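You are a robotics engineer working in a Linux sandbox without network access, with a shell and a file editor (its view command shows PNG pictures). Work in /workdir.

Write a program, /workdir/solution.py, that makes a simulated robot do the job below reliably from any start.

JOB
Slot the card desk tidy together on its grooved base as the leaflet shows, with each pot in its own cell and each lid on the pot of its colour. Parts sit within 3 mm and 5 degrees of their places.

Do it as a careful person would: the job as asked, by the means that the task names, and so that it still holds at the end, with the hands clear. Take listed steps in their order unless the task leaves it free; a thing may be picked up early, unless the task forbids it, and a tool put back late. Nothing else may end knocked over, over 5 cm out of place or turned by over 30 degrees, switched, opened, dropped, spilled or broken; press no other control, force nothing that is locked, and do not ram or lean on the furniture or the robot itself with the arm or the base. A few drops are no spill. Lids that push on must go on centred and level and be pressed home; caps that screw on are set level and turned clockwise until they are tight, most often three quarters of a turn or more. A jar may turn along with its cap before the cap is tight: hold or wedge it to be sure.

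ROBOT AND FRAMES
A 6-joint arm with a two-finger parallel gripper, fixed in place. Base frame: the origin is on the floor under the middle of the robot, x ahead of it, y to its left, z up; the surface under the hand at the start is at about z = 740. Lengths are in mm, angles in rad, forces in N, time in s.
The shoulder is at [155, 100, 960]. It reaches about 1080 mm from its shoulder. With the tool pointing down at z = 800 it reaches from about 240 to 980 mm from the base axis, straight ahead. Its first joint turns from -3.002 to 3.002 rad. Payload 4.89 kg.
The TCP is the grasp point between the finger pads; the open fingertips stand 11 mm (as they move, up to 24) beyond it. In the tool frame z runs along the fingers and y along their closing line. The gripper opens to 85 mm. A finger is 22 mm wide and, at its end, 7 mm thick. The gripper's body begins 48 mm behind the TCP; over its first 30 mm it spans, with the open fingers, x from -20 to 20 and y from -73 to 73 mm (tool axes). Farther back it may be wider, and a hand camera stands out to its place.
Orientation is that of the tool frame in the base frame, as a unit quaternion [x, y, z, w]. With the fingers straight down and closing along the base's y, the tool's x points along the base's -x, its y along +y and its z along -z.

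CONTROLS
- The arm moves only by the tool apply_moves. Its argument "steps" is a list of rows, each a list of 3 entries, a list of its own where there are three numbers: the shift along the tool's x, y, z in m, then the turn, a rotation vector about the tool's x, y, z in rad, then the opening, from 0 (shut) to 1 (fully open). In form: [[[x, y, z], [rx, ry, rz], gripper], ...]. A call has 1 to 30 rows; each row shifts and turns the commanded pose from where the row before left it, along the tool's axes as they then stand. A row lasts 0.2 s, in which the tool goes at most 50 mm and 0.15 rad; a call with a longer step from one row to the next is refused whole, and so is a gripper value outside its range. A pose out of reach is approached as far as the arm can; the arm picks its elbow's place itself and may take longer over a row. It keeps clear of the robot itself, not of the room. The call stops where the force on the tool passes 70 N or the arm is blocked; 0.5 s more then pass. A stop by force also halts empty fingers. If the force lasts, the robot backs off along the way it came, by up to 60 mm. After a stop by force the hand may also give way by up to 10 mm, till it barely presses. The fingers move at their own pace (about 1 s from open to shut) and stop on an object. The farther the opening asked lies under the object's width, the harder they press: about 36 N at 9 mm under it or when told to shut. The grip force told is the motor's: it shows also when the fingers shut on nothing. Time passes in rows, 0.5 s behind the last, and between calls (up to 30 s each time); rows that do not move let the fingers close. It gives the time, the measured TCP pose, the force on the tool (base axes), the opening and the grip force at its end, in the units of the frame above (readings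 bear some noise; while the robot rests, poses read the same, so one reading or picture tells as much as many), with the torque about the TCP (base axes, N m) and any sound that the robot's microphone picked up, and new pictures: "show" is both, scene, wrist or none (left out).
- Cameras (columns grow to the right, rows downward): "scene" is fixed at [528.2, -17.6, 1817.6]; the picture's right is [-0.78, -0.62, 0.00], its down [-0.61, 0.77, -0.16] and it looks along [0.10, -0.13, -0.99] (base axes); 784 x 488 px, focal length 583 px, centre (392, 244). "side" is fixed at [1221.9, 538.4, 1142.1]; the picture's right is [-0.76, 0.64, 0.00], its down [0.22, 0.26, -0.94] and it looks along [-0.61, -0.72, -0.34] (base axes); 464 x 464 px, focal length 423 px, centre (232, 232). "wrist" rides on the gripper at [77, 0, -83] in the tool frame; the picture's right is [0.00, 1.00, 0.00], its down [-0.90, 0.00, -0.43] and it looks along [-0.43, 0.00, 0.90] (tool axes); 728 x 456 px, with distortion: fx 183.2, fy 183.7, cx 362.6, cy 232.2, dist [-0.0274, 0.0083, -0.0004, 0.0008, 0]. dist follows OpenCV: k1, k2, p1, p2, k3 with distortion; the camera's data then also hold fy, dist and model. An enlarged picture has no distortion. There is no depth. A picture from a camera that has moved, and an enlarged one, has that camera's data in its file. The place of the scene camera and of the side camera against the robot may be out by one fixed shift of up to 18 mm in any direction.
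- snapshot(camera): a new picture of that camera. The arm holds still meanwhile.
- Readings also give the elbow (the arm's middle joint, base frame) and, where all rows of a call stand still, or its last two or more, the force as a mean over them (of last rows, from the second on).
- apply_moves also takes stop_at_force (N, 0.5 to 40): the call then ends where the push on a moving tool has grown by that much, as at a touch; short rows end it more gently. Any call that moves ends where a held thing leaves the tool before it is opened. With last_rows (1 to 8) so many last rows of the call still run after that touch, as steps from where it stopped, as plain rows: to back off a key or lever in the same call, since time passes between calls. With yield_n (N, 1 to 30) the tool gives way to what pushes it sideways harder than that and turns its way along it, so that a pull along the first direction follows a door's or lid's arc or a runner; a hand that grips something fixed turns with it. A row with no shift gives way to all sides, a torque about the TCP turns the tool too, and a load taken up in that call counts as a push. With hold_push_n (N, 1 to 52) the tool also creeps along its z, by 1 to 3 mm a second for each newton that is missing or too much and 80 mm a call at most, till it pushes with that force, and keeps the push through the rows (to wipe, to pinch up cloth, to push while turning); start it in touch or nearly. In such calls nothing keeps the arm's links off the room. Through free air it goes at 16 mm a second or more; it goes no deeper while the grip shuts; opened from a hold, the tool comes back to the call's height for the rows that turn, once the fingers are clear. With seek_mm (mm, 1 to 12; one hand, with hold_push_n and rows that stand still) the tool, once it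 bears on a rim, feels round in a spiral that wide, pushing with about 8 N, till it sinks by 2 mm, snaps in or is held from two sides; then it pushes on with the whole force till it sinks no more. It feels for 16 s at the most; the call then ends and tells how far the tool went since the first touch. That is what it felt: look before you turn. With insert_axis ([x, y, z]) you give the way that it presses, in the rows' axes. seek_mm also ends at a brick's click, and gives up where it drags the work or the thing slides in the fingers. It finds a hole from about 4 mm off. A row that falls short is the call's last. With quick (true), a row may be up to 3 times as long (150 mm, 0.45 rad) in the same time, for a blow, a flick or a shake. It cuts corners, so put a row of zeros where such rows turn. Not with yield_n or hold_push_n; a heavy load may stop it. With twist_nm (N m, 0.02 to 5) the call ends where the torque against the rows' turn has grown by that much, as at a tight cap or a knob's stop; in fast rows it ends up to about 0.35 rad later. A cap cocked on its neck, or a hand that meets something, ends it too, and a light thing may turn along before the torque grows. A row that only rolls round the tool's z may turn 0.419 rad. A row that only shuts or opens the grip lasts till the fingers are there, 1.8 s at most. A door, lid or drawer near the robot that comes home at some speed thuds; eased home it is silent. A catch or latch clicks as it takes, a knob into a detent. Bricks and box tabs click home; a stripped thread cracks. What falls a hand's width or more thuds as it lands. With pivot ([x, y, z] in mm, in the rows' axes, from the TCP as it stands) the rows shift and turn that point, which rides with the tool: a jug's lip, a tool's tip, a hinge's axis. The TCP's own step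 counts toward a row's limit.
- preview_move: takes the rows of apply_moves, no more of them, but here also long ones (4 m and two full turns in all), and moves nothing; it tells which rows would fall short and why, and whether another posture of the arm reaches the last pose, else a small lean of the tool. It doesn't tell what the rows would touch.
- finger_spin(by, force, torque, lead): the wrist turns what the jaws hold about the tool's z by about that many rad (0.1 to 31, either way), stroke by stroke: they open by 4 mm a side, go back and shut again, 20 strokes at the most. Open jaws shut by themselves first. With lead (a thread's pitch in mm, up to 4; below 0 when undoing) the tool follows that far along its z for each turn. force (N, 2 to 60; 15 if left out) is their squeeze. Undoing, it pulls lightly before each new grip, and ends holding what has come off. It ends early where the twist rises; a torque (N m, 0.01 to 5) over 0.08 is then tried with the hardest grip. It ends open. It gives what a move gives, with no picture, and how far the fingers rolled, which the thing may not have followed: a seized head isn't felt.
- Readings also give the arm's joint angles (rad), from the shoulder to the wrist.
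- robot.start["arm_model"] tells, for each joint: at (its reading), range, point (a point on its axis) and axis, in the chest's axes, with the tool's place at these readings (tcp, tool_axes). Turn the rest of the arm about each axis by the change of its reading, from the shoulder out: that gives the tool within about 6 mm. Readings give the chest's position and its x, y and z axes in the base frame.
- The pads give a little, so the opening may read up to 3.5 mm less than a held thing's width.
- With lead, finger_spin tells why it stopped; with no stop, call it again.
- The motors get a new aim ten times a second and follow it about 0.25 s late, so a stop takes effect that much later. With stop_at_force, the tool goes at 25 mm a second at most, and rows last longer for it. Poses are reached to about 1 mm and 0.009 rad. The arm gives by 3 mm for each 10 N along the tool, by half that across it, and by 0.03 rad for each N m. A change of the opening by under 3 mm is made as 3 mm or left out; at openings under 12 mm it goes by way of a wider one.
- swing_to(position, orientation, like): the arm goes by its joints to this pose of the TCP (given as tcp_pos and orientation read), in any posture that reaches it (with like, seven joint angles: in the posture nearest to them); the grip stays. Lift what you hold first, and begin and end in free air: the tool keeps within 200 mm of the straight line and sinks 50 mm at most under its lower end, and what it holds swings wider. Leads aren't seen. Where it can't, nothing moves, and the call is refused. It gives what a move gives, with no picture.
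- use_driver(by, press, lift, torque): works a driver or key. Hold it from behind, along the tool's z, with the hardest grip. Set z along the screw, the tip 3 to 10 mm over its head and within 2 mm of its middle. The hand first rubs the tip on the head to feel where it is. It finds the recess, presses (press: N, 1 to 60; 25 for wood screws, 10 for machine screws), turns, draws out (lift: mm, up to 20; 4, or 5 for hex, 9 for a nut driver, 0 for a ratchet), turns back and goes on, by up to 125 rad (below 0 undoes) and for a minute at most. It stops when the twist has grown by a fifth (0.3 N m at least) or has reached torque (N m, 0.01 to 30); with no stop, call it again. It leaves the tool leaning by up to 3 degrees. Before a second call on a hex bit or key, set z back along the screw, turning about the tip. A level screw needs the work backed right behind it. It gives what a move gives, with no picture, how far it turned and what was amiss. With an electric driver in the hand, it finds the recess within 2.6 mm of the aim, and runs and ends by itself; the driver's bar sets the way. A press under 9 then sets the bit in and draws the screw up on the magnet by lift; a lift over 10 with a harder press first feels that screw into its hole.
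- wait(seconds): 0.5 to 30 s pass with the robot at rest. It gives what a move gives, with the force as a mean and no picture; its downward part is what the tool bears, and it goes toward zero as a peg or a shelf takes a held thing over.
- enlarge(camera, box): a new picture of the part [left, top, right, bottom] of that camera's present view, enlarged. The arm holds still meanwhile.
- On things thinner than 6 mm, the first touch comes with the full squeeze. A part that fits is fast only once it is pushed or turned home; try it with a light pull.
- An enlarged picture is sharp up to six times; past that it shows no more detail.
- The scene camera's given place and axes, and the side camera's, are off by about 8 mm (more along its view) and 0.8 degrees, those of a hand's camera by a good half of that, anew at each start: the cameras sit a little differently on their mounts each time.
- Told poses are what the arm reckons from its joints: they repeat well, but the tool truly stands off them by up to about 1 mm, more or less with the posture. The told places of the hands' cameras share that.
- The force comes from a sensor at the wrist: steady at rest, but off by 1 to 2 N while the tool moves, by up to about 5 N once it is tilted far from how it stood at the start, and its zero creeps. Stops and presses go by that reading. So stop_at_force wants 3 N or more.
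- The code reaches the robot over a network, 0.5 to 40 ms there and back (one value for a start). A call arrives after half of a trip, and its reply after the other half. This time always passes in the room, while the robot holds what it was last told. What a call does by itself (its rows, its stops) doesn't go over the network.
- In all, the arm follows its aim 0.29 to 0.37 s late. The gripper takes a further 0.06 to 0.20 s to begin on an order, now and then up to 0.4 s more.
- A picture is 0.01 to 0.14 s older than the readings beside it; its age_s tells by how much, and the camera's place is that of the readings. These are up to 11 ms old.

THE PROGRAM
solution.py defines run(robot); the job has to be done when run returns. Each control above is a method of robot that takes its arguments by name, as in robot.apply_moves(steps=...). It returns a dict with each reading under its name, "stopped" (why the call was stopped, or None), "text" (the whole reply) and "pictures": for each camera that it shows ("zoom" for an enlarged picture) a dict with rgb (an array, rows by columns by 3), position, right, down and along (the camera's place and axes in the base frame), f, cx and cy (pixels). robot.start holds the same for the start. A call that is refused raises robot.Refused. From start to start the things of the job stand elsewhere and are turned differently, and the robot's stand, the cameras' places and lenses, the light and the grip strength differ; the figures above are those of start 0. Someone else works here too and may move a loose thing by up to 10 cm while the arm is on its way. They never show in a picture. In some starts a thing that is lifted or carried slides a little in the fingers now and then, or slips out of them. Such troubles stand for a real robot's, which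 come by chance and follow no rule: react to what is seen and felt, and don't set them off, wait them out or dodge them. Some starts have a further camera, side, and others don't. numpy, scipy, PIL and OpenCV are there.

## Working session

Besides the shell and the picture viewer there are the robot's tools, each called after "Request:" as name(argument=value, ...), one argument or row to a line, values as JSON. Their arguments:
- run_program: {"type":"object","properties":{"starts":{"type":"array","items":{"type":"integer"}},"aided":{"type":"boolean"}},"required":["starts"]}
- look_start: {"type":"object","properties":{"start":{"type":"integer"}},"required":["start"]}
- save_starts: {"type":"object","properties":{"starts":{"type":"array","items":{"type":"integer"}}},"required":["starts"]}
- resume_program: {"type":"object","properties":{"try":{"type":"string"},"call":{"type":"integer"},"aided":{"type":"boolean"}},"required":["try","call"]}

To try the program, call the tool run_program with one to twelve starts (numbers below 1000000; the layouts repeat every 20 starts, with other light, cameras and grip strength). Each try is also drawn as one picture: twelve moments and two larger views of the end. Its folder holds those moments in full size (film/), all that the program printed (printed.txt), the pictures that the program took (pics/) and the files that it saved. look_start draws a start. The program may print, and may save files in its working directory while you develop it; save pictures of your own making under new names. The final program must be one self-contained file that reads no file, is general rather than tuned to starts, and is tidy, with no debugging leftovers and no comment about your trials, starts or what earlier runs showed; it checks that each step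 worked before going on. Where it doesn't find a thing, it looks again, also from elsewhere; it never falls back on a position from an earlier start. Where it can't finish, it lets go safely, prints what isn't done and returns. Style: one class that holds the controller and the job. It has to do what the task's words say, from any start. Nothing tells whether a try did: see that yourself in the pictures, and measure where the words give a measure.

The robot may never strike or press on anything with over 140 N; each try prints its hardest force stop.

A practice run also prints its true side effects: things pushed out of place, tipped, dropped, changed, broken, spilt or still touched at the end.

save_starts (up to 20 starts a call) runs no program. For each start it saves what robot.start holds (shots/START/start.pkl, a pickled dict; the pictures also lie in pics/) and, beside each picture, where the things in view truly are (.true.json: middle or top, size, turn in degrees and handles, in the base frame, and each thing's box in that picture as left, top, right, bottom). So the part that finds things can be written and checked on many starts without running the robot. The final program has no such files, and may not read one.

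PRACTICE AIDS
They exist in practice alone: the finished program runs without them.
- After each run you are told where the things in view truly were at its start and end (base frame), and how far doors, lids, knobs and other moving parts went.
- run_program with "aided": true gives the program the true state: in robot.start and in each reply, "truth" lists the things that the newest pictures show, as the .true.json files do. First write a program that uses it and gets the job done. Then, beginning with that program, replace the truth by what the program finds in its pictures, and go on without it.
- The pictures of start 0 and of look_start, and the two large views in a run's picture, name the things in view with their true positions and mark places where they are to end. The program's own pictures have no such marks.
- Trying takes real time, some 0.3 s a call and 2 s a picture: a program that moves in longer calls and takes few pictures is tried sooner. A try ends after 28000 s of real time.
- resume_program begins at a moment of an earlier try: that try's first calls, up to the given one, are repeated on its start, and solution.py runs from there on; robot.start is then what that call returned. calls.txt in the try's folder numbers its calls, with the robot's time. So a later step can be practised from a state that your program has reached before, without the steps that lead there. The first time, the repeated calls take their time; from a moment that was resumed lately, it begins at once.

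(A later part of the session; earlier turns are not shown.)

```bash
cd /workdir; cat dev/src/d_pictures.py
```

```text
from c_shapes import *


# ---------------------------------------------------------------- pictures

def make_view(picture, mount=np.eye(4), gains=1.0, screens=()):
    """A picture without distortion. mount corrects its camera's pose; screens are boxes in front of it."""
    axes = np.column_stack([picture["right"], picture["down"], picture["along"]])
    told = pose(picture["position"], Rotation.from_matrix(axes).as_matrix())
    image = cv2.GaussianBlur(picture["rgb"].astype(np.float32), (0, 0), 0.8)
    return Record(image=image, told=told, pose=told @ mount, gains=gains, f=picture["f"],
                  centre=np.array([picture["cx"], picture["cy"]]) - 0.5, screens=list(screens))


def project(view, points):
    local = apply(inverse(view.pose), points)
    return view.f * local[..., :2] / np.maximum(local[..., 2:], 1.0) + view.centre


def cast(view, pixels, z):
    """Where the rays through pixels come down to the height z."""
    rays = np.insert((pixels - view.centre) / view.f, 2, 1.0, axis=-1) @ view.pose[:3, :3].T
    return view.pose[:3, 3] + rays * ((z - view.pose[2, 3]) / np.minimum(rays[..., 2], -0.05))[..., None]


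def shown(view, points, others=()):
    """Indices of the points that lie in the picture with nothing in front of them."""
    pixels = project(view, points)
    chosen = np.flatnonzero(((pixels > 3) & (pixels < np.array(view.image.shape[1::-1]) - 4)).all(-1))
    return chosen[~hidden(view.pose[:3, 3], points[chosen], view.screens + list(others))]


def sample(image, pixels):
    grid = pixels.reshape(len(pixels), -1, 2).astype(np.float32)
    values = cv2.remap(image, grid, None, cv2.INTER_LINEAR, borderMode=cv2.BORDER_REPLICATE)
    return values.reshape(pixels.shape[:-1] + image.shape[2:])


def white_balance(view, base):
    """Channel gains that give the base's wood its own colour."""
    spots = apply(base, list(product(range(-80, 81, 4), (-35, -15, 15, 35), [0])))
    gains = BASE_TINT / np.median(sample(view.image, project(view, spots[shown(view, spots)])), axis=0)
    return gains / gains.mean()


def hsv(view):
    return cv2.split(cv2.cvtColor(np.float32(view.image * view.gains), cv2.COLOR_RGB2HSV))


def colour_mask(view, colour):
    low, high, least, most = COLOURS[colour]
    hue, saturation, value = hsv(view)
    return np.uint8(((hue - low) % 360 <= high - low) & (saturation >= least) & (saturation <= most) & (value > 12))


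def coverage(view, form, colour, T, others=()):
    """The share of a part's visible body that has its colour in the picture; None if it is hidden."""
    body = apply(T, form.body)
    knob = placed(T, form.model.boxes[-1:]) if form is LID else []
    body = body[shown(view, body, list(others) + knob)]
    return sample(colour_mask(view, colour), project(view, body)).mean() if len(body) >= 8 else None


# ---------------------------------------------------------------- coarse searches

COMPASS = np.array([np.cos(np.arange(24) * np.pi / 12), np.sin(np.arange(24) * np.pi / 12)])


def top_view(view, image, frame, half, step):
    """The image as seen from straight above the plane z = 0 of frame, about its origin."""
    T = inverse(view.pose) @ frame
    lens = np.array([[view.f, 0, view.centre[0]], [0, view.f, view.centre[1]], [0, 0, 1]])
    cells = np.array([[step, 0, -half * step], [0, step, -half * step], [0, 0, 1]])
    return cv2.warpPerspective(image, lens @ T[:3, [0, 1, 3]] @ cells, (2 * half + 1,) * 2,
                               flags=cv2.INTER_LINEAR | cv2.WARP_INVERSE_MAP, borderValue=np.nan)


def scan(view, pattern, middle, radius, yaws, step=2.0):
    """The level pose within radius of middle at which most of the pattern's edges show, and their share."""
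    blur = max(0.1, 0.5 * step * view.f / length(view.pose[:3, 3] - middle))
    shade = cv2.GaussianBlur(np.log(view.image.mean(2) + 12), (0, 0), blur)
    cells, ways = np.round(pattern.points[:, :2] / step).astype(int), np.abs(pattern.bright).argmax(1)
    levels = pattern.points[:, 2].round()
    rim, size = np.abs(cells).max() + 2, int(radius / step)
    best = Record(support=-1.0)
    for yaw in yaws:
        total = np.zeros((2 * size + 1,) * 2, np.int16)
        for z in np.unique(levels):
            plan = top_view(view, shade, flat(*middle[:2], middle[2] + z, yaw), size + rim, step)
            for way, smear in enumerate(((1, 5), (5, 1))):
                slope = np.nan_to_num(cv2.Sobel(plan, -1, 1 - way, way, ksize=1))
                slope = np.clip(cv2.blur(slope, smear) * 160, -32, 32).astype(np.int16)
                for i in np.flatnonzero((levels == z) & (ways == way)):
                    u, v = cells[i] + rim
                    window = slope[v:v + 2 * size + 1, u:u + 2 * size + 1]
                    (np.add if pattern.bright[i, way] > 0 else np.subtract)(total, window, out=total)
        _, score, _, (u, v) = cv2.minMaxLoc(total)
        if score / 32 / len(cells) > best.support:
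            best = Record(pose=flat(*middle, yaw) @ flat((u - size) * step, (v - size) * step, 0),
                          support=score / 32 / len(cells))
    return best


def find_rack(view, near):
    """The rack, found by its board and its white walls and turned so that all its walls are grey."""
    marks = joined([(np.eye(4), RACK.marks)] + [(flat(0, y, 0), SHORT_WALL.marks) for y in LANES[:4]])
    found = scan(view, marks, np.array([*near[:2], BOARD_Z]), 450, np.radians(np.arange(0, 360, 2)))
    walls = np.concatenate([form.body + (0, y, 0) for form, y in zip(RACKED, LANES)])
    options = [found.pose @ flat(0, k * RACK_PITCH, 0, yaw) for k in range(-3, 4) for yaw in (0, np.pi)]
    saturation = hsv(view)[1]
    found.pose = min(options, key=lambda T: sample(saturation, project(view, apply(T, walls))).mean())
    return found


def find_leaflet(view, near):
    """The pose at which the leaning sheet covers print, has a white margin and ends against the table."""
    hue, saturation, value = hsv(view)
    white = (saturation < 0.16) & (value > 0.6 * np.percentile(value[saturation < 0.16], 95))
    wood = (saturation > 0.2) & (np.abs(hue - 28) < 18)
    paper = np.pad(cv2.GaussianBlur(np.float32(white) - wood, (0, 0), 1.2), 1)
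    dense = cv2.blur(np.float32(white), (21, 21))
    ink = np.pad(np.clip(np.minimum(dense, 1 - dense) * 6, 0, 1), 1)
    across, up = np.linspace(-1, 1, 9), np.linspace(0, 1, 6)
    rim = np.array([*product(across, (0, 1)), *product((-1, 1), up[1:-1])])
    panels = [(x, y, 0) for x in (-150, -50, 50, 150) for y in (70, 190)]

    def read(image, places, points):
        x, y, z = apply(SHEET, points).T
        cos, sin = np.cos(places[:, 2:]), np.sin(places[:, 2:])
        world = [places[:, :1] + cos * x - sin * y, places[:, 1:2] + sin * x + cos * y, TABLE_Z + z + 0 * cos]
        return sample(image, project(view, np.stack(world, axis=-1)) + 1)

    def merits(places, inset):
        inner, outer = (read(paper, places, np.insert(rim * (210 - d, 297 - 2 * d) + (0, d), 2, 0, axis=1))
                        for d in (inset, -inset))
        return (np.minimum(inner - outer, 2 * inner).mean(1) + read(ink, places, panels).mean(1)) / 3

    place, score = np.array([*near[:2], 0.0]), 0.0
    for steps, stride, inset in (((18, 18, 20), (25, 25, 0.155), 18), ((7, 7, 5), (6, 6, 0.035), 8),
                                 ((5, 5, 4), (2.5, 2.5, 0.012), 5)):
        places = place + np.array(list(product(*(range(-n, n + 1) for n in steps)))) * stride
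        merit = np.concatenate([merits(chunk, inset) for chunk in np.array_split(places, 4)])
        place, score = places[merit.argmax()], merit.max()
    return Record(pose=flat(*place[:2], TABLE_Z, place[2]), support=score)


def blobs(view, mask, least, most):
    """The outlines of the mask's patches that are between least and most mm2 large on the table."""
    mask = cv2.morphologyEx(mask, cv2.MORPH_OPEN, np.ones((3, 3), np.uint8))
    outlines = [c[:, 0].astype(float) for c in cv2.findContours(mask, cv2.RETR_EXTERNAL, cv2.CHAIN_APPROX_NONE)[0]]
    depths = [apply(inverse(view.pose), cast(view, c.mean(0), BASE_Z + 10))[2] for c in outlines]
    return [c for c, depth in zip(outlines, depths)
            if least < cv2.contourArea(np.float32(c)) * (depth / view.f) ** 2 < most]


def attitudes(form):
    """Rotations in which a pot or a lid may rest, and how unusual each is."""
    leans = [(0, 1, 0.0), (15, 8, 0.15), (90, 4, 0.3), (180, 1, 0.4)]
    leans += [(27, 8, 0.2), (130, 4, 0.4)] if form is LID else [(75, 4, 0.5), (105, 4, 0.5)]
    found = [(flat(0, 0, 0, np.radians(yaw + 360 * k / ways)) @ pose(turn=(np.radians(lean), 0, 0))
              @ flat(0, 0, 0, -2 * np.pi * k / ways), unusual)
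             for lean, ways, unusual in leans for k in range(ways) for yaw in range(0, 90, 9)]
    return np.array([T for T, _ in found]), np.array([unusual for _, unusual in found])


def match_outline(view, form, outline, levels=(744.0,)):
    """Poses of a pot or lid whose silhouette is like the outline, the best first, and their misfits in mm."""
    wanted = (outline @ COMPASS).max(0) + 0.5
    turns, unusual = attitudes(form)
    poses, unusual = np.tile(turns, (len(levels), 1, 1)), np.tile(unusual, len(levels))
    floor = np.repeat(levels, len(turns))
    spokes = (form.hull - form.hull.mean(0)) @ poses[:, :3, :3].transpose(0, 2, 1)
    height = floor - (corners(form.model.boxes) - form.hull.mean(0)).dot(poses[:, 2, :3].T).min(0)
    pixels = np.tile(outline.mean(0), (len(poses), 1))
    for _ in range(4):
        middles = cast(view, pixels, height)
        scale = apply(inverse(view.pose), middles)[:, 2:] / view.f
        misfit = np.clip((wanted - (project(view, middles[:, None] + spokes) @ COMPASS).max(1)) * scale, -6, 6)
        pixels += 2 * (misfit / scale) @ COMPASS.T / COMPASS.shape[1]
    poses[:, :3, 3] = middles - poses[:, :3, :3] @ form.hull.mean(0)
    cost = np.abs(misfit).mean(1) + unusual + (floor - min(levels)) / 100
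    return poses[np.argsort(cost)], np.sort(cost)


# ---------------------------------------------------------------- fitting edge models

def visible_edges(view, model, T, others=(), most=700):
    """Indices of the model's edge points that the view shows."""
    sight = unit(apply(inverse(T), view.pose[:3, 3]) - model.points)
    first, second = (sight * model.first).sum(1), (sight * model.second).sum(1)
    sharp = (model.first * model.second).sum(1) < 0.5
    facing = np.where(sharp, np.maximum(first, second) > 0.01, first * second < 0)
    chosen = np.flatnonzero(facing & (np.abs((sight * model.along).sum(1)) < 0.97))
    chosen = chosen[shown(view, apply(T, model.points[chosen]), placed(T, model.boxes) + list(others))]
    return chosen[::len(chosen) // most + 1]


def edge_profiles(view, model, T, chosen, reach):
    """Edge points in the picture, their normals, and how sharply the colour changes within reach along them."""
    points = model.points[chosen]
    pixels = project(view, apply(T, points))
    along = unit(project(view, apply(T, points + model.along[chosen])) - pixels)
    normal = along[:, ::-1] * (1, -1)
    bright = ((project(view, apply(T, points + model.bright[chosen])) - pixels) * normal).sum(1).round(6)
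    grid = (pixels[:, None, None] + np.arange(-reach - 1, reach + 2)[:, None, None] * normal[:, None, None]
            + np.array([-2, 0, 2])[:, None] * along[:, None, None])
    colours = sample(view.image, grid).mean(2)
    change = (colours[:, 2:] - colours[:, :-2]) / 2
    strength = length(change) / np.sqrt(colours[:, 1:-1].mean(-1) + 25) * (change.sum(-1) * bright[:, None] >= 0)
    return Record(view=view, points=points, pixels=pixels, normal=normal, strength=strength)


def match_edges(view, model, T, chosen, reach):
    """For each edge point the best edge in the picture within reach pixels."""
    seen = edge_profiles(view, model, T, chosen, reach + 1)
    before, here, after = seen.strength[:, :-2], seen.strength[:, 1:-1], seen.strength[:, 2:]
    steps = np.arange(-reach, reach + 1)
    merit = np.sqrt(np.minimum(here, 2.0)) * np.exp(-(steps / reach) ** 2)
    merit *= (here >= before) & (here > after) & (here > 0.25)
    rows, best = np.arange(len(chosen)), merit.argmax(1)
    before, here, after = before[rows, best], here[rows, best], after[rows, best]
    offset = steps[best] + 0.5 * (after - before) / np.maximum(2 * here - before - after, 1e-6)
    found = merit[rows, best] > 0
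    return Record(view=view, found=found, points=seen.points[found], normal=seen.normal[found],
                  pixels=(seen.pixels + offset[:, None] * seen.normal)[found])


def misses(matches, T):
    """Distances in pixels between matched edges and the model's at pose T."""
    return np.concatenate([((project(m.view, apply(T, m.points)) - m.pixels) * m.normal).sum(1) for m in matches])


def slopes(residuals, x):
    r = residuals(x)
    return r, np.column_stack([(residuals(x + 1e-3 * e) - r) / 1e-3 for e in np.eye(len(x))])


def solve(residuals, x, scales):
    """Robust least squares from x on, for parameters that are expected to be zero within one."""
    for scale in scales:
        r, J = slopes(residuals, x)
        weight = 0.5 / (1 + (r / scale) ** 2) ** 2
        x = x - np.linalg.solve(J.T @ (J * weight[:, None]) + np.eye(len(x)), J.T @ (r * weight) + x)
    return x


def importance(J):
    """Weights for edge points, so that the few that fix a direction count as much as the many that fix another."""
    leverage = ((J @ np.linalg.inv(J.T @ J + 20 * np.eye(J.shape[1]))) * J).sum(1)
    weight = np.clip(leverage / max(leverage.mean(), 1e-9), 0.6, 8)
    return np.float32(weight / weight.sum())


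def climb(seen, J, x):
    """Searches widely round x (in units of its spread) for where the edge points gather most contrast."""
    rng, weight = np.random.default_rng(0), importance(J)
    strength = np.concatenate([s.strength for s in seen])
    reach = strength.shape[1] // 2
    peak = (strength >= np.roll(strength, 1, 1)) & (strength > np.roll(strength, -1, 1))
    reward = np.float32(np.sqrt(np.clip(strength - 0.15, 0, 1.5)) * peak)
    reward[:, [0, -1]] = 0
    power, ways = np.linalg.eigh(J.T @ (J * weight[:, None]))
    pace = np.sqrt(np.maximum(power, 1e-9))
    strides = (np.linspace(-3, 3, 100)[:, None, None] * ways.T).reshape(-1, 6)
    best, width = np.zeros((1, 6)), np.clip(pace.max(), 2.0, 24.0)
    while width > 0.6:
        spread = np.minimum(width / pace, 1.0 if len(best) == 1 else 0.5)
        tries = np.concatenate([best, best[0] + strides, best[rng.integers(len(best), size=1200)]
                                + (rng.normal(size=(1200, 6)) * spread) @ ways.T])
        blur = max(width / 2.5, 0.9)
        soft = cv2.GaussianBlur(reward, (2 * int(3 * blur) + 1, 1), blur) * blur * 2.5
        cells = np.clip(np.float32(tries) @ np.float32(J.T) + reach + 0.5, 0, 2 * reach).astype(np.int32)
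        merit = soft[np.arange(len(J)), cells] @ weight - 0.004 * ((tries + x) ** 2).sum(1)
        best, width = tries[np.argsort(-merit)[:20]], width / 1.7
    return x + best[0]


def fit(views, model, guess, sigma, others=(), climbs=1):
    """The pose, within about sigma of guess, at which the model's edges lie on the pictures'.

    support is the share of its visible edge points that the pictures bear out, and asked their number;
    score counts those borne out against the rest.
    """
    def at(z):
        return nudged(guess, z * np.asarray(sigma))

    x = np.zeros(6)
    for stage in range(climbs + 1):
        sights = [(view, visible_edges(view, model, at(x), others)) for view in views]
        sights = [(view, chosen) for view, chosen in sights if len(chosen)]
        if sum(len(chosen) for _, chosen in sights) < 8:
            return Record(pose=guess, support=0.0, asked=0, score=0.0, matches=[])
        seen = [edge_profiles(view, model, at(x), chosen, 64 if stage < climbs else 1) for view, chosen in sights]
        J = slopes(lambda z: misses(seen, at(z)), x)[1]
        if stage < climbs:
            x = climb(seen, J, x)
    for reach in (3, 2):
        matches = [match_edges(view, model, at(x), chosen, reach) for view, chosen in sights]
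        x = solve(lambda z: misses(matches, at(z)), x, (reach, reach / 2))
    weight = importance(J)[np.concatenate([m.found for m in matches])]
    hits = np.abs(misses(matches, at(x))) < 1.3
    return Record(pose=at(x), support=weight @ hits, asked=len(J), score=hits.sum() - 0.6 * len(J), matches=matches)


def outline_misfit(view, form, T, outline):
    """How far, in mm, a part's silhouette lies from the outline on average."""
    hull = apply(T, form.hull)
    misfit = (outline @ COMPASS).max(0) + 0.5 - (project(view, hull) @ COMPASS).max(0)
    return np.abs(misfit).mean() * abs(apply(inverse(view.pose), hull.mean(0))[2]) / view.f


def recognise(view, form, colour, outline, others):
    """The pose of a pot or lid that best explains a coloured patch, and how well it does."""
    poses, costs = match_outline(view, form, outline)
    best, tried = Record(pose=poses[0], merit=0.0), []
    for guess in poses[costs < min(costs[0] + 1.0, 4.5)]:
        if len(tried) < 4 and all(guess[:3, 2] @ other[:3, 2] < 0.98 for other in tried):
            tried.append(guess)
            found = fit([view], form.model, guess, (3, 3, 4, 0.08, 0.08, 0.08), others, 2)
            found.merit = found.support * (coverage(view, form, colour, found.pose, others) or 0.0)
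            found.merit -= min(outline_misfit(view, form, found.pose, outline), 4) / 20
            found.merit += (found.support - 0.6) * found.asked / 300
            best = max(best, found, key=lambda option: option.merit)
    return best


def prefer(expected, other, margin):
    """The expected fit, unless the other is better borne out by a margin."""
    return other if other.support > expected.support + margin else expected


def right_way_round(views, form, found, others):
    """A pot's two ends look alike. But seen from the front, its mouth is shaded inside and its bottom is even."""
    turned = fit(views, form.model, found.pose @ pose(2 * form.half[2] * UP, (np.pi, 0, 0)), form.play / 2, others)
    mouth = [(x, y, 2 * form.half[2]) for x, y in product(np.linspace(-20, 20, 9), repeat=2)]
    for view, (near, far) in product(views, permutations((found, turned))):
        face = apply(near.pose, mouth)
        seen = face[shown(view, face, others)]
        if len(seen) > 50 and unit(view.pose[:3, 3] - face.mean(0)) @ near.pose[:3, 2] > 0.55:
            dark, light = np.percentile(sample(view.image, project(view, seen)).mean(1) + 5, (10, 90))
            return near if light > 1.7 * dark else far
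    return turned if turned.score > found.score + 18 * len(views) and turned.support > 0.6 else found


def refine(views, form, guess, others):
    """A part's pose near guess."""
    found = prefer(fit(views, form.model, *standing(form, guess), others),
                   fit(views, form.model, guess, 2.5 * form.play, others, 2), 0.12)
    return right_way_round(views, form, found, others) if form.kind == "pot" else found


# ---------------------------------------------------------------- finding a fallen part

CELL = 4.0
TUMBLES = np.array([flat(0, 0, 0, yaw) @ pose(turn=(0, pitch, 0)) @ pose(turn=(roll, 0, 0))
                    for yaw in np.radians(range(0, 180, 5)) for pitch in np.radians((0, -7, 7, -15, 15, -26, 26, 90))
                    for roll in np.radians(range(0, 360, 15))])


def unexplained(view, colour, known):
    """The colour's mask without the known boxes and the view's screens."""
    mask = colour_mask(view, colour)
    for solid in known + view.screens:
        points = corners([(solid[0], solid[1] + 1.5)])
        if apply(inverse(view.pose), points)[:, 2].min() > 5:
            cv2.fillConvexPoly(mask, cv2.convexHull(np.int32(project(view, points))), 0)
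    return cv2.morphologyEx(mask, cv2.MORPH_OPEN, np.ones((3, 3), np.uint8))


def evidence(views, colour, points, twins, others):
    """For each point, from -1 to 1, how well the views agree that something new of the colour is there."""
    votes = []
    for view in views:
        reach = np.ones((int(CELL * view.f / length(view.pose[:3, 3] - points.mean(0)) / 2) * 2 + 1,) * 2, np.uint8)
        rating = 1.2 * colour_mask(view, colour) + 0.8 * unexplained(view, colour, twins) - 1
        votes.append(sample(cv2.dilate(np.float32(rating), reach), project(view, points).reshape(500, -1, 2)).ravel())
    likely, total = np.flatnonzero(np.max(votes, axis=0) > 0.5), np.full(len(points), -1.0)
    total[likely] = 0
    for view, vote in zip(views, votes):
        seen = likely[shown(view, points[likely], twins + others)]
        total[seen] += vote[seen] / len(views)
    return total


def hunt(views, form, colour, middle, twins, others, guesses=()):
    """The pose, in any attitude, of a part near middle that the views show; twins are known things of its colour."""
    size = np.array([100, 100, 60])
    origin = np.array([*(middle[:2] - CELL * 50), TABLE_Z + 2 - 6 * CELL])
    points = origin + CELL * np.indices(size).reshape(3, -1).T
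    volume = np.float32(evidence(views, colour, points, twins, others))
    volume[points[:, 2] < TABLE_Z - 2] = -1
    hub = form.hull.mean(0)
    inner, outer = form.body[::len(form.body) // 60 + 1] - hub, form.halo - hub
    crowd = cv2.blur(np.maximum(volume, 0).reshape(size), (5, 5)).ravel()
    spots = np.argsort(-volume - crowd)[:2500:5]
    strides, scores = np.array([size[1] * size[2], size[2], 1]), []

    def cells(offsets):
        return np.int32(np.round(offsets / CELL)) @ strides

    for T in TUMBLES:
        inside, outside = (volume.take(spots[:, None] + cells(apply(T, body)), mode="clip") for body in (inner, outer))
        scores.append(inside.mean(1) - 0.5 * np.maximum(outside + 0.3, 0).mean(1))
    scores, tried, best = np.array(scores), [], Record(merit=0.0)
    for guess in [*guesses, *(shifted(TUMBLES[k], points[spots[scores[k].argmax()]]) @ pose(-hub)
                              for k in np.argsort(-scores.max(1))[:400])]:
        if len(tried) < 16 and all(min(length(apply(guess @ turn, form.hull) - apply(other, form.hull)).max()
                                       for turn in form.turns) > 14 for other in tried):
            tried.append(guess)
            found = fit(views, form.model, guess, (3, 3, 3, 0.12, 0.06, 0.06), twins + others, 2)
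            body = apply(found.pose, inner + hub)
            found.merit = found.support * (0.7 + 0.3 * volume.take(cells(body - origin), mode="clip").mean())
            if np.median(distances(body, twins + others).min(1)) > 0.7 and found.asked > 40:
                best = max(best, found, key=lambda option: option.merit)
    return best
```

```bash
cd /workdir; cat dev/src/c_shapes.py
```

```text
from b_arm import *


# ---------------------------------------------------------------- shapes of the things

def edge_model(edges, boxes, spacing):
    """Points along edges given as (start, end, face normal, face normal, bright side), and solid boxes."""
    rows = []
    for start, end, first, second, bright in edges:
        start, end = np.array(start, float), np.array(end, float)
        margin = min(1 / length(end - start), 1 / 3)
        for t in np.linspace(margin, 1 - margin, max(2, int(length(end - start) / spacing))):
            rows.append([start + t * (end - start), unit(end - start), first, second, bright])
    points, along, first, second, bright = np.array(rows, float).transpose(1, 0, 2)
    return Record(points=points, along=along, first=first, second=second, bright=bright, boxes=boxes)


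def joined(pieces):
    """One edge model from pieces given as (pose, edge model)."""
    ways = {name: np.concatenate([getattr(model, name) @ T[:3, :3].T for T, model in pieces])
            for name in ("along", "first", "second", "bright")}
    return Record(points=np.concatenate([apply(T, model.points) for T, model in pieces]),
                  boxes=[b for T, model in pieces for b in placed(T, model.boxes)], **ways)


def loop(points, face, lit=0):
    """The edges of a level polygon, anticlockwise; lit is 1 where its inside is the brighter side."""
    points = np.array(points, float)
    outs = np.cross(unit(np.roll(points, -1, 0) - points), UP)
    return [(start, end, face, out, -lit * out) for start, end, out in zip(points, np.roll(points, -1, 0), outs)]


def ring(half_x, half_y, z, face=UP, lit=0, y=0.0):
    return loop([(-half_x, y - half_y, z), (half_x, y - half_y, z),
                 (half_x, y + half_y, z), (-half_x, y + half_y, z)], face, lit)


def base_edges():
    """The label, the grooves and the rim. The origin is the middle of the top; the label lies towards -y."""
    grooves = [ring(GROOVE_LENGTH / 2, GROOVE_WIDTH / 2, 0, lit=-1, y=y) for y in (-PITCH, 0, PITCH)]
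    rim = ring(92, 72.5, 0)[::2] + ring(99.5, 65, 0)[1::2]
    return ring(30, 4, 0, lit=1, y=-65), sum(grooves, []), rim


def grip(tips, width, cost, deeper=0.0, round=False):
    """A way to hold a part, by the pose of the fingertips in its frame. Across a wide span the squeeze is light.

    deeper is how much farther the fingers may go, unless they touch what the part lies on.
    """
    return Record(pose=backed(tips, fingertip(width)), width=width, gap=width + 12, cost=cost, deeper=deeper,
                  squeeze=width - 2 if width > 20 else 0.0, round=round)


def rests(hull, turn, cost, slotted=False):
    """Ways to set a part down on the rack, in a lane or on the rails, for a new hold.

    The cost tells how far that leaves it from a good hold.
    """
    points = apply(pose(turn=turn), corners(hull))
    middle = (points.min(0) + points.max(0)) / 2
    stance = pose(-np.array([*middle[:2], points[:, 2].min()]), turn)
    spots = (product(LANES, [0], (0, 180)) if slotted else
             product(np.array(LANES[1:]) - RACK_PITCH / 2, [RAIL_HEIGHT], range(0, 360, 30)))
    return [Record(pose=flat(x, y, z, np.radians(yaw)) @ stance, cost=cost + abs(x) / 25, slotted=slotted)
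            for (y, z, yaw), x in product(spots, (0, -25, 25))]


def fit_of(entry, caught, press, stride):
    """How a part goes into an opening: how deep, under which height it is sure to be in, with what force,
    and in which steps along its x and y the opening is felt for."""
    return Record(entry=entry, caught=caught, press=press, stride=np.array(stride))


def shape(kind, model, marks, hull, sides, grips, rests, seat, play, coloured=None):
    """What is known of a kind of part. Its origin is the middle of its underside.

    marks are edges that stand out from above, sides is the order of its symmetry, and play is how far off
    it may be from where it is expected.
    """
    rng = np.random.default_rng(0)
    body = [apply(middle, rng.uniform(-1, 1, (int(np.prod(half) / 25) + 1, 3)) * np.maximum(half - 1.2, 0))
            for middle, half in coloured or model.boxes]
    bounds = middle, half = box(*np.column_stack([corners(model.boxes).min(0), corners(model.boxes).max(0)]))
    halo = apply(middle, np.array(list(product(np.linspace(-1, 1, 5), repeat=3))) * (half + 7) * (half > CARD))
    turns = [flat(0, 0, 0, 2 * np.pi * k / sides) for k in range(sides)]
    grips = [g for g in grips if clearance(g.pose[None], hand_boxes(g.gap), model.boxes)[0] > 1]
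    return Record(kind=kind, model=model, hull=corners(hull), body=np.concatenate(body), bounds=bounds, half=half,
                  halo=np.unique(halo[distances(halo, [bounds])[:, 0] > 5], axis=0), turns=turns, seat=seat,
                  play=np.array(play), thin=half[1] < CARD, marks=edge_model(marks, [], 20.0),
                  grips=[replaced(g, pose=turn @ g.pose) for turn in turns for g in grips],
                  rests=[replaced(rest, pose=rest.pose @ turn) for turn in turns for rest in rests])


def spanning_grips(points, leans, beyond):
    """Grips across a pot or a lid's plate, the fingertips a little beyond one of the points."""
    return [grip(backed(downward(point, yaw, pitch), -beyond), POT, 6.0)
            for point, yaw, pitch in product(points, (0, np.pi), np.radians(leans))]


def wall_model(half, height, slots, slots_up):
    """A slotted wall that runs along x; the mouths of its slots are chamfered."""
    gap, depth, wide, high = 1.9, 21.0, 2.3, 4.5
    ends = [-half] + [slot + side * gap for slot in slots for side in (-1, 1)] + [half]
    spine, root, waist, mouth = np.abs(height * slots_up - np.array([height, depth, high, 0]))
    outline, boxes = [(-half, spine)], [box(half, CARD / 2, (spine, root))]
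    for left, right in zip(ends[::2], ends[1::2]):
        outline += [(left, root)] * (left != -half)
        outline += [(left, waist), (left + wide, mouth), (right - wide, mouth), (right, waist)]
        outline += [(right, root)] * (right != half)
        boxes.append(box((left, right), CARD / 2, (spine, waist)))
        boxes.append(box((left + wide, right - wide), CARD / 2, (root, mouth)))
    points = np.insert(np.array(outline + [(half, spine)]), 1, 0.0, axis=1)
    across = np.array([0.0, 1.0, 0.0])
    normals = np.cross(unit(np.roll(points, -1, 0) - points), across) * (1 if slots_up else -1)
    edges = []
    for i, (point, following) in enumerate(zip(points, np.roll(points, -1, 0))):
        edges.append((point - across * CARD / 2, point + across * CARD / 2, normals[i - 1], normals[i], 0 * UP))
        for face in (across, -across):
            edges.append((point + face * CARD / 2, following + face * CARD / 2, face, normals[i], 0 * UP))
    return edge_model(edges, boxes, 3.0)


def wall_shape(kind, half, height, slots, slots_up, holds, seat):
    """A wall is pinched by its faces, best between two slots with the camera towards its nearer end.

    One that lies flat is taken across its height and stood on end in the rack, where it can be pinched.
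    """
    hull, grips = [box(half, CARD / 2, (0, height))], []
    overturned, lying = pose((0, 0, height), (np.pi, 0, 0)), pose((0, 0, height / 2), (-np.pi / 2, 0, 0))
    for (x, dear), yaw, pitch in product(holds + ((half - 8, 5),), (0, np.pi), np.radians(range(-50, 51, 10))):
        for pads, shallow in ((31, 0), (40, 1), (height + 3, 4)):
            tips = backed(downward((x, 0, pads + 5 * abs(np.sin(pitch))), yaw, pitch), -14)
            cost = dear + (yaw > 0 and x > 0) * 2.5 + abs(pitch) * 3.5 + shallow
            grips += [grip(tips, CARD, cost), grip(overturned @ tips, CARD, cost)]
    solid = [x for x in (0, 14, 25, 38, 50, 62, half - 5.5) if x < half - 5 and min(abs(x - s) for s in slots) > 7]
    for x, side, yaw, pitch in product(solid, (-1, 1), (0, np.pi), np.radians((0, -30, 30, -40, 40))):
        tips = downward((side * x, 0, 0.7), yaw, pitch) @ pose((11 * np.sign(pitch), 0, 0))
        grips.append(grip(lying @ tips, height, 8 + abs(x - 45) / 15 + abs(pitch) * 3, deeper=3.5))
    stands = rests(hull, (0, 0, 0), 0, True) + rests(hull, (0, np.pi / 2, 0), 4, True)
    return shape(kind, wall_model(half, height, slots, slots_up), ring(half, 2, height, lit=1), hull, 2, grips,
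                 stands + rests(hull, (np.pi / 2, 0, 0), 12), seat, (2, 1, 1, 0.04, 0.01, 0.01))


def pot_shape(height):
    """An open square pot, pinched by one of its sides."""
    outer, inner = POT / 2, POT / 2 - CARD
    mouth = ring(inner, inner, height, lit=-1)
    edges = ring(outer, outer, height) + mouth + ring(outer, outer, 0, -UP)
    boxes = [box(outer, outer, (0, CARD))]
    for side in (-1, 1):
        boxes.append(box((side * inner, side * outer), outer, (0, height)))
        boxes.append(box(outer, (side * inner, side * outer), (0, height)))
        edges += [((side * outer, other * outer, 0), (side * outer, other * outer, height),
                   (side, 0, 0), (0, other, 0), 0 * UP) for other in (-1, 1)]
    rim = (0, outer - CARD / 2, height)
    grips = [grip(backed(downward(rim, yaw, np.radians(side * lean)), -depth), CARD, lean / 15)
             for lean, depth in ((0, min(height - 45.5, 24.0)), (25, 15.0), (45, 13.0))
             for side in ((-1, 1) if lean else (1,)) for yaw in (0, np.pi)]
    grips += spanning_grips([(0, 0, z) for z in (20, height / 2, height - 20)], range(0, 360, 45), 6)
    hull = [box(outer, outer, (0, height))]
    stands = rests(hull, (0, 0, 0), 0) + rests(hull, (0, np.pi / 2, 0), 8)
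    return shape("pot", edge_model(edges, boxes, 2.5), mouth, hull, 4, grips, stands,
                 fit_of(42.0, 30.0, 6.0, (1.3, 1.3)), (2, 2, 1.5, 0.03, 0.03, 0.04))


def turned_edges(profile, sides=16):
    """The facet edges of a round body; profile lists (radius, height) from its foot to its top."""
    profile = np.array(profile, float)
    normals = unit(np.diff(profile, axis=0)[:, ::-1] * (1, -1))
    step = 2 * np.pi / sides

    def spun(pair, k):
        return np.array([pair[0] * np.cos(k * step), pair[0] * np.sin(k * step), pair[1]])

    edges = [(spun(point, k - 0.5), spun(point, k + 0.5), spun(below, k), spun(above, k), 0 * UP)
             for point, below, above in zip(profile[1:], normals, normals[1:]) for k in range(sides)]
    return edges + [(spun(low, k), spun(high, k), spun(normal, k - 0.5), spun(normal, k + 0.5), 0 * UP)
                    for low, high, normal in zip(profile, profile[1:], normals) if normal[0] > 0.9
                    for k in range(sides)]


def lid_shape():
    """A plate with a plug under it, held by its round knob."""
    outer, plug, top, knob, height = POT / 2, 18.75, PLUG + CARD, 7.85, 26.0
    edges = ring(outer, outer, top) + ring(outer, outer, PLUG, -UP) + ring(plug, plug, 0.3, -UP)
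    edges += turned_edges([(5, 13), (7.1, 13.8), (knob, 15.7), (knob, 23.3), (7.1, 25.2), (5, height), (0, height)])
    card = [box(outer, outer, (PLUG, top)), box(plug, plug, (0, PLUG))]
    model = edge_model(edges, card + [box(5.3, 5.3, (top, height - 0.5))], 2.5)
    grips = [grip(downward((0, 0, top + 2.5 + 11 * abs(np.sin(pitch))), yaw, pitch), 2 * knob, yaw + 8 * abs(pitch),
                  round=True) for yaw, pitch in product((0, np.pi / 4), np.radians((0, -25, 25, -45, 45)))]
    grips += spanning_grips([(0, 0, PLUG + 1)], range(70, 291, 10), 4)
    stands = [rest for lean, cost in ((0, 0), (25, 2), (45, 5), (132, 12))
              for rest in rests(model.boxes, (0, np.radians(lean), 0), cost)]
    return shape("lid", model, ring(7, 7, height, lit=1), card, 4, grips, stands, fit_of(PLUG, 3.5, 8.0, (1.0, 1.0)),
                 (2, 2, 2, 0.05, 0.05, 0.04), coloured=card[:1])


BASE = edge_model(sum(base_edges(), []), [box(100, 73, (TABLE_Z - BASE_Z, 0))], 3.0)
BASE.marks = edge_model(base_edges()[0] * 3 + base_edges()[1], [], 20.0)

# The rack's origin is the middle of its board's top. The short walls stand in the four lanes towards -y.
RAILS = [y + side * 4.5 for y in LANES for side in (-1, 1)]
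RACK_RIM = ring(99, 119, 0, lit=1)
RACK = edge_model(RACK_RIM + [edge for y in RAILS for edge in ring(RAIL_REACH, 2.5, RAIL_HEIGHT, y=y)],
                  [box(99, 119.5, (TABLE_Z - BOARD_Z, 0))]
                  + [box(RAIL_REACH, (y - 2.5, y + 2.5), (0, RAIL_HEIGHT)) for y in RAILS], 3.0)
RACK.marks = edge_model(RACK_RIM, [], 20.0)

# The leaflet's origin is the middle of its lower edge; it leans back towards +y.
SHEET = pose(turn=(np.radians(60), 0, 0))
LEAFLET_BOXES = placed(SHEET, [box(210, (0, 297), 2)]) + [box(210, (60, 200), (0, 100))]

SLIT = fit_of(GROOVE_DEPTH, 4.0, 4.0, (0.0, 0.7))
LONG_WALL = wall_shape("long wall", 88.0, 52.0, (-75, -25, 25, 75), True, ((50, 0), (0, 3)), SLIT)
SHORT_WALL = wall_shape("short wall", 63.0, 42.0, (-50, 0, 50), False, ((25, 0),), fit_of(42.0, 12.0, 12.0, (3.0, 2.0)))
LOW_POT, LID = pot_shape(58.0), lid_shape()
RACKED = [SHORT_WALL] * 4 + [LONG_WALL] * 3


def centre(part):
    return apply(part.pose, part.form.bounds[0][:3, 3])


def standing(form, T):
    """A pose and its play. If it is nearly level on one of the known surfaces, it is made exactly so."""
    level = min(LEVELS, key=lambda z: abs(z - T[2, 3]))
    if T[2, 2] < 0.995 or abs(level - T[2, 3]) > 3:
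        return T, form.play
    return flat(*T[:2, 3], level, heading(T)), form.play * (1, 1, 0.2, 1 if form.thin else 0.2, 0.2, 1)


def leaflet_steps():
    """The places to fill, in the leaflet's order: (name, shape, colour, pose on the base)."""
    back, front = PITCH / 2, -PITCH / 2
    steps = [(f"{name} long wall", LONG_WALL, "grey", flat(0, y, -GROOVE_DEPTH))
             for name, y in (("back", PITCH), ("middle", 0), ("front", -PITCH))]
    steps += [(f"short wall {k + 1}", SHORT_WALL, "grey", flat((k - 1.5) * PITCH, 0, 0, np.pi / 2)) for k in range(4)]
    pots = {"blue": (LOW_POT, PITCH, back), "orange": (pot_shape(78.0), 0, back),
            "teal": (pot_shape(92.0), -PITCH, back), "green": (LOW_POT, PITCH, front),
            "yellow": (LOW_POT, 0, front), "red": (LOW_POT, -PITCH, front)}
    steps += [(f"{colour} pot", form, colour, flat(x, y, 0)) for colour, (form, x, y) in pots.items()]
    steps += [(f"{colour} lid", LID, colour, flat(*pots[colour][1:], LID_Z - BASE_Z))
              for colour in ("green", "yellow", "red", "blue")]
    return steps
```

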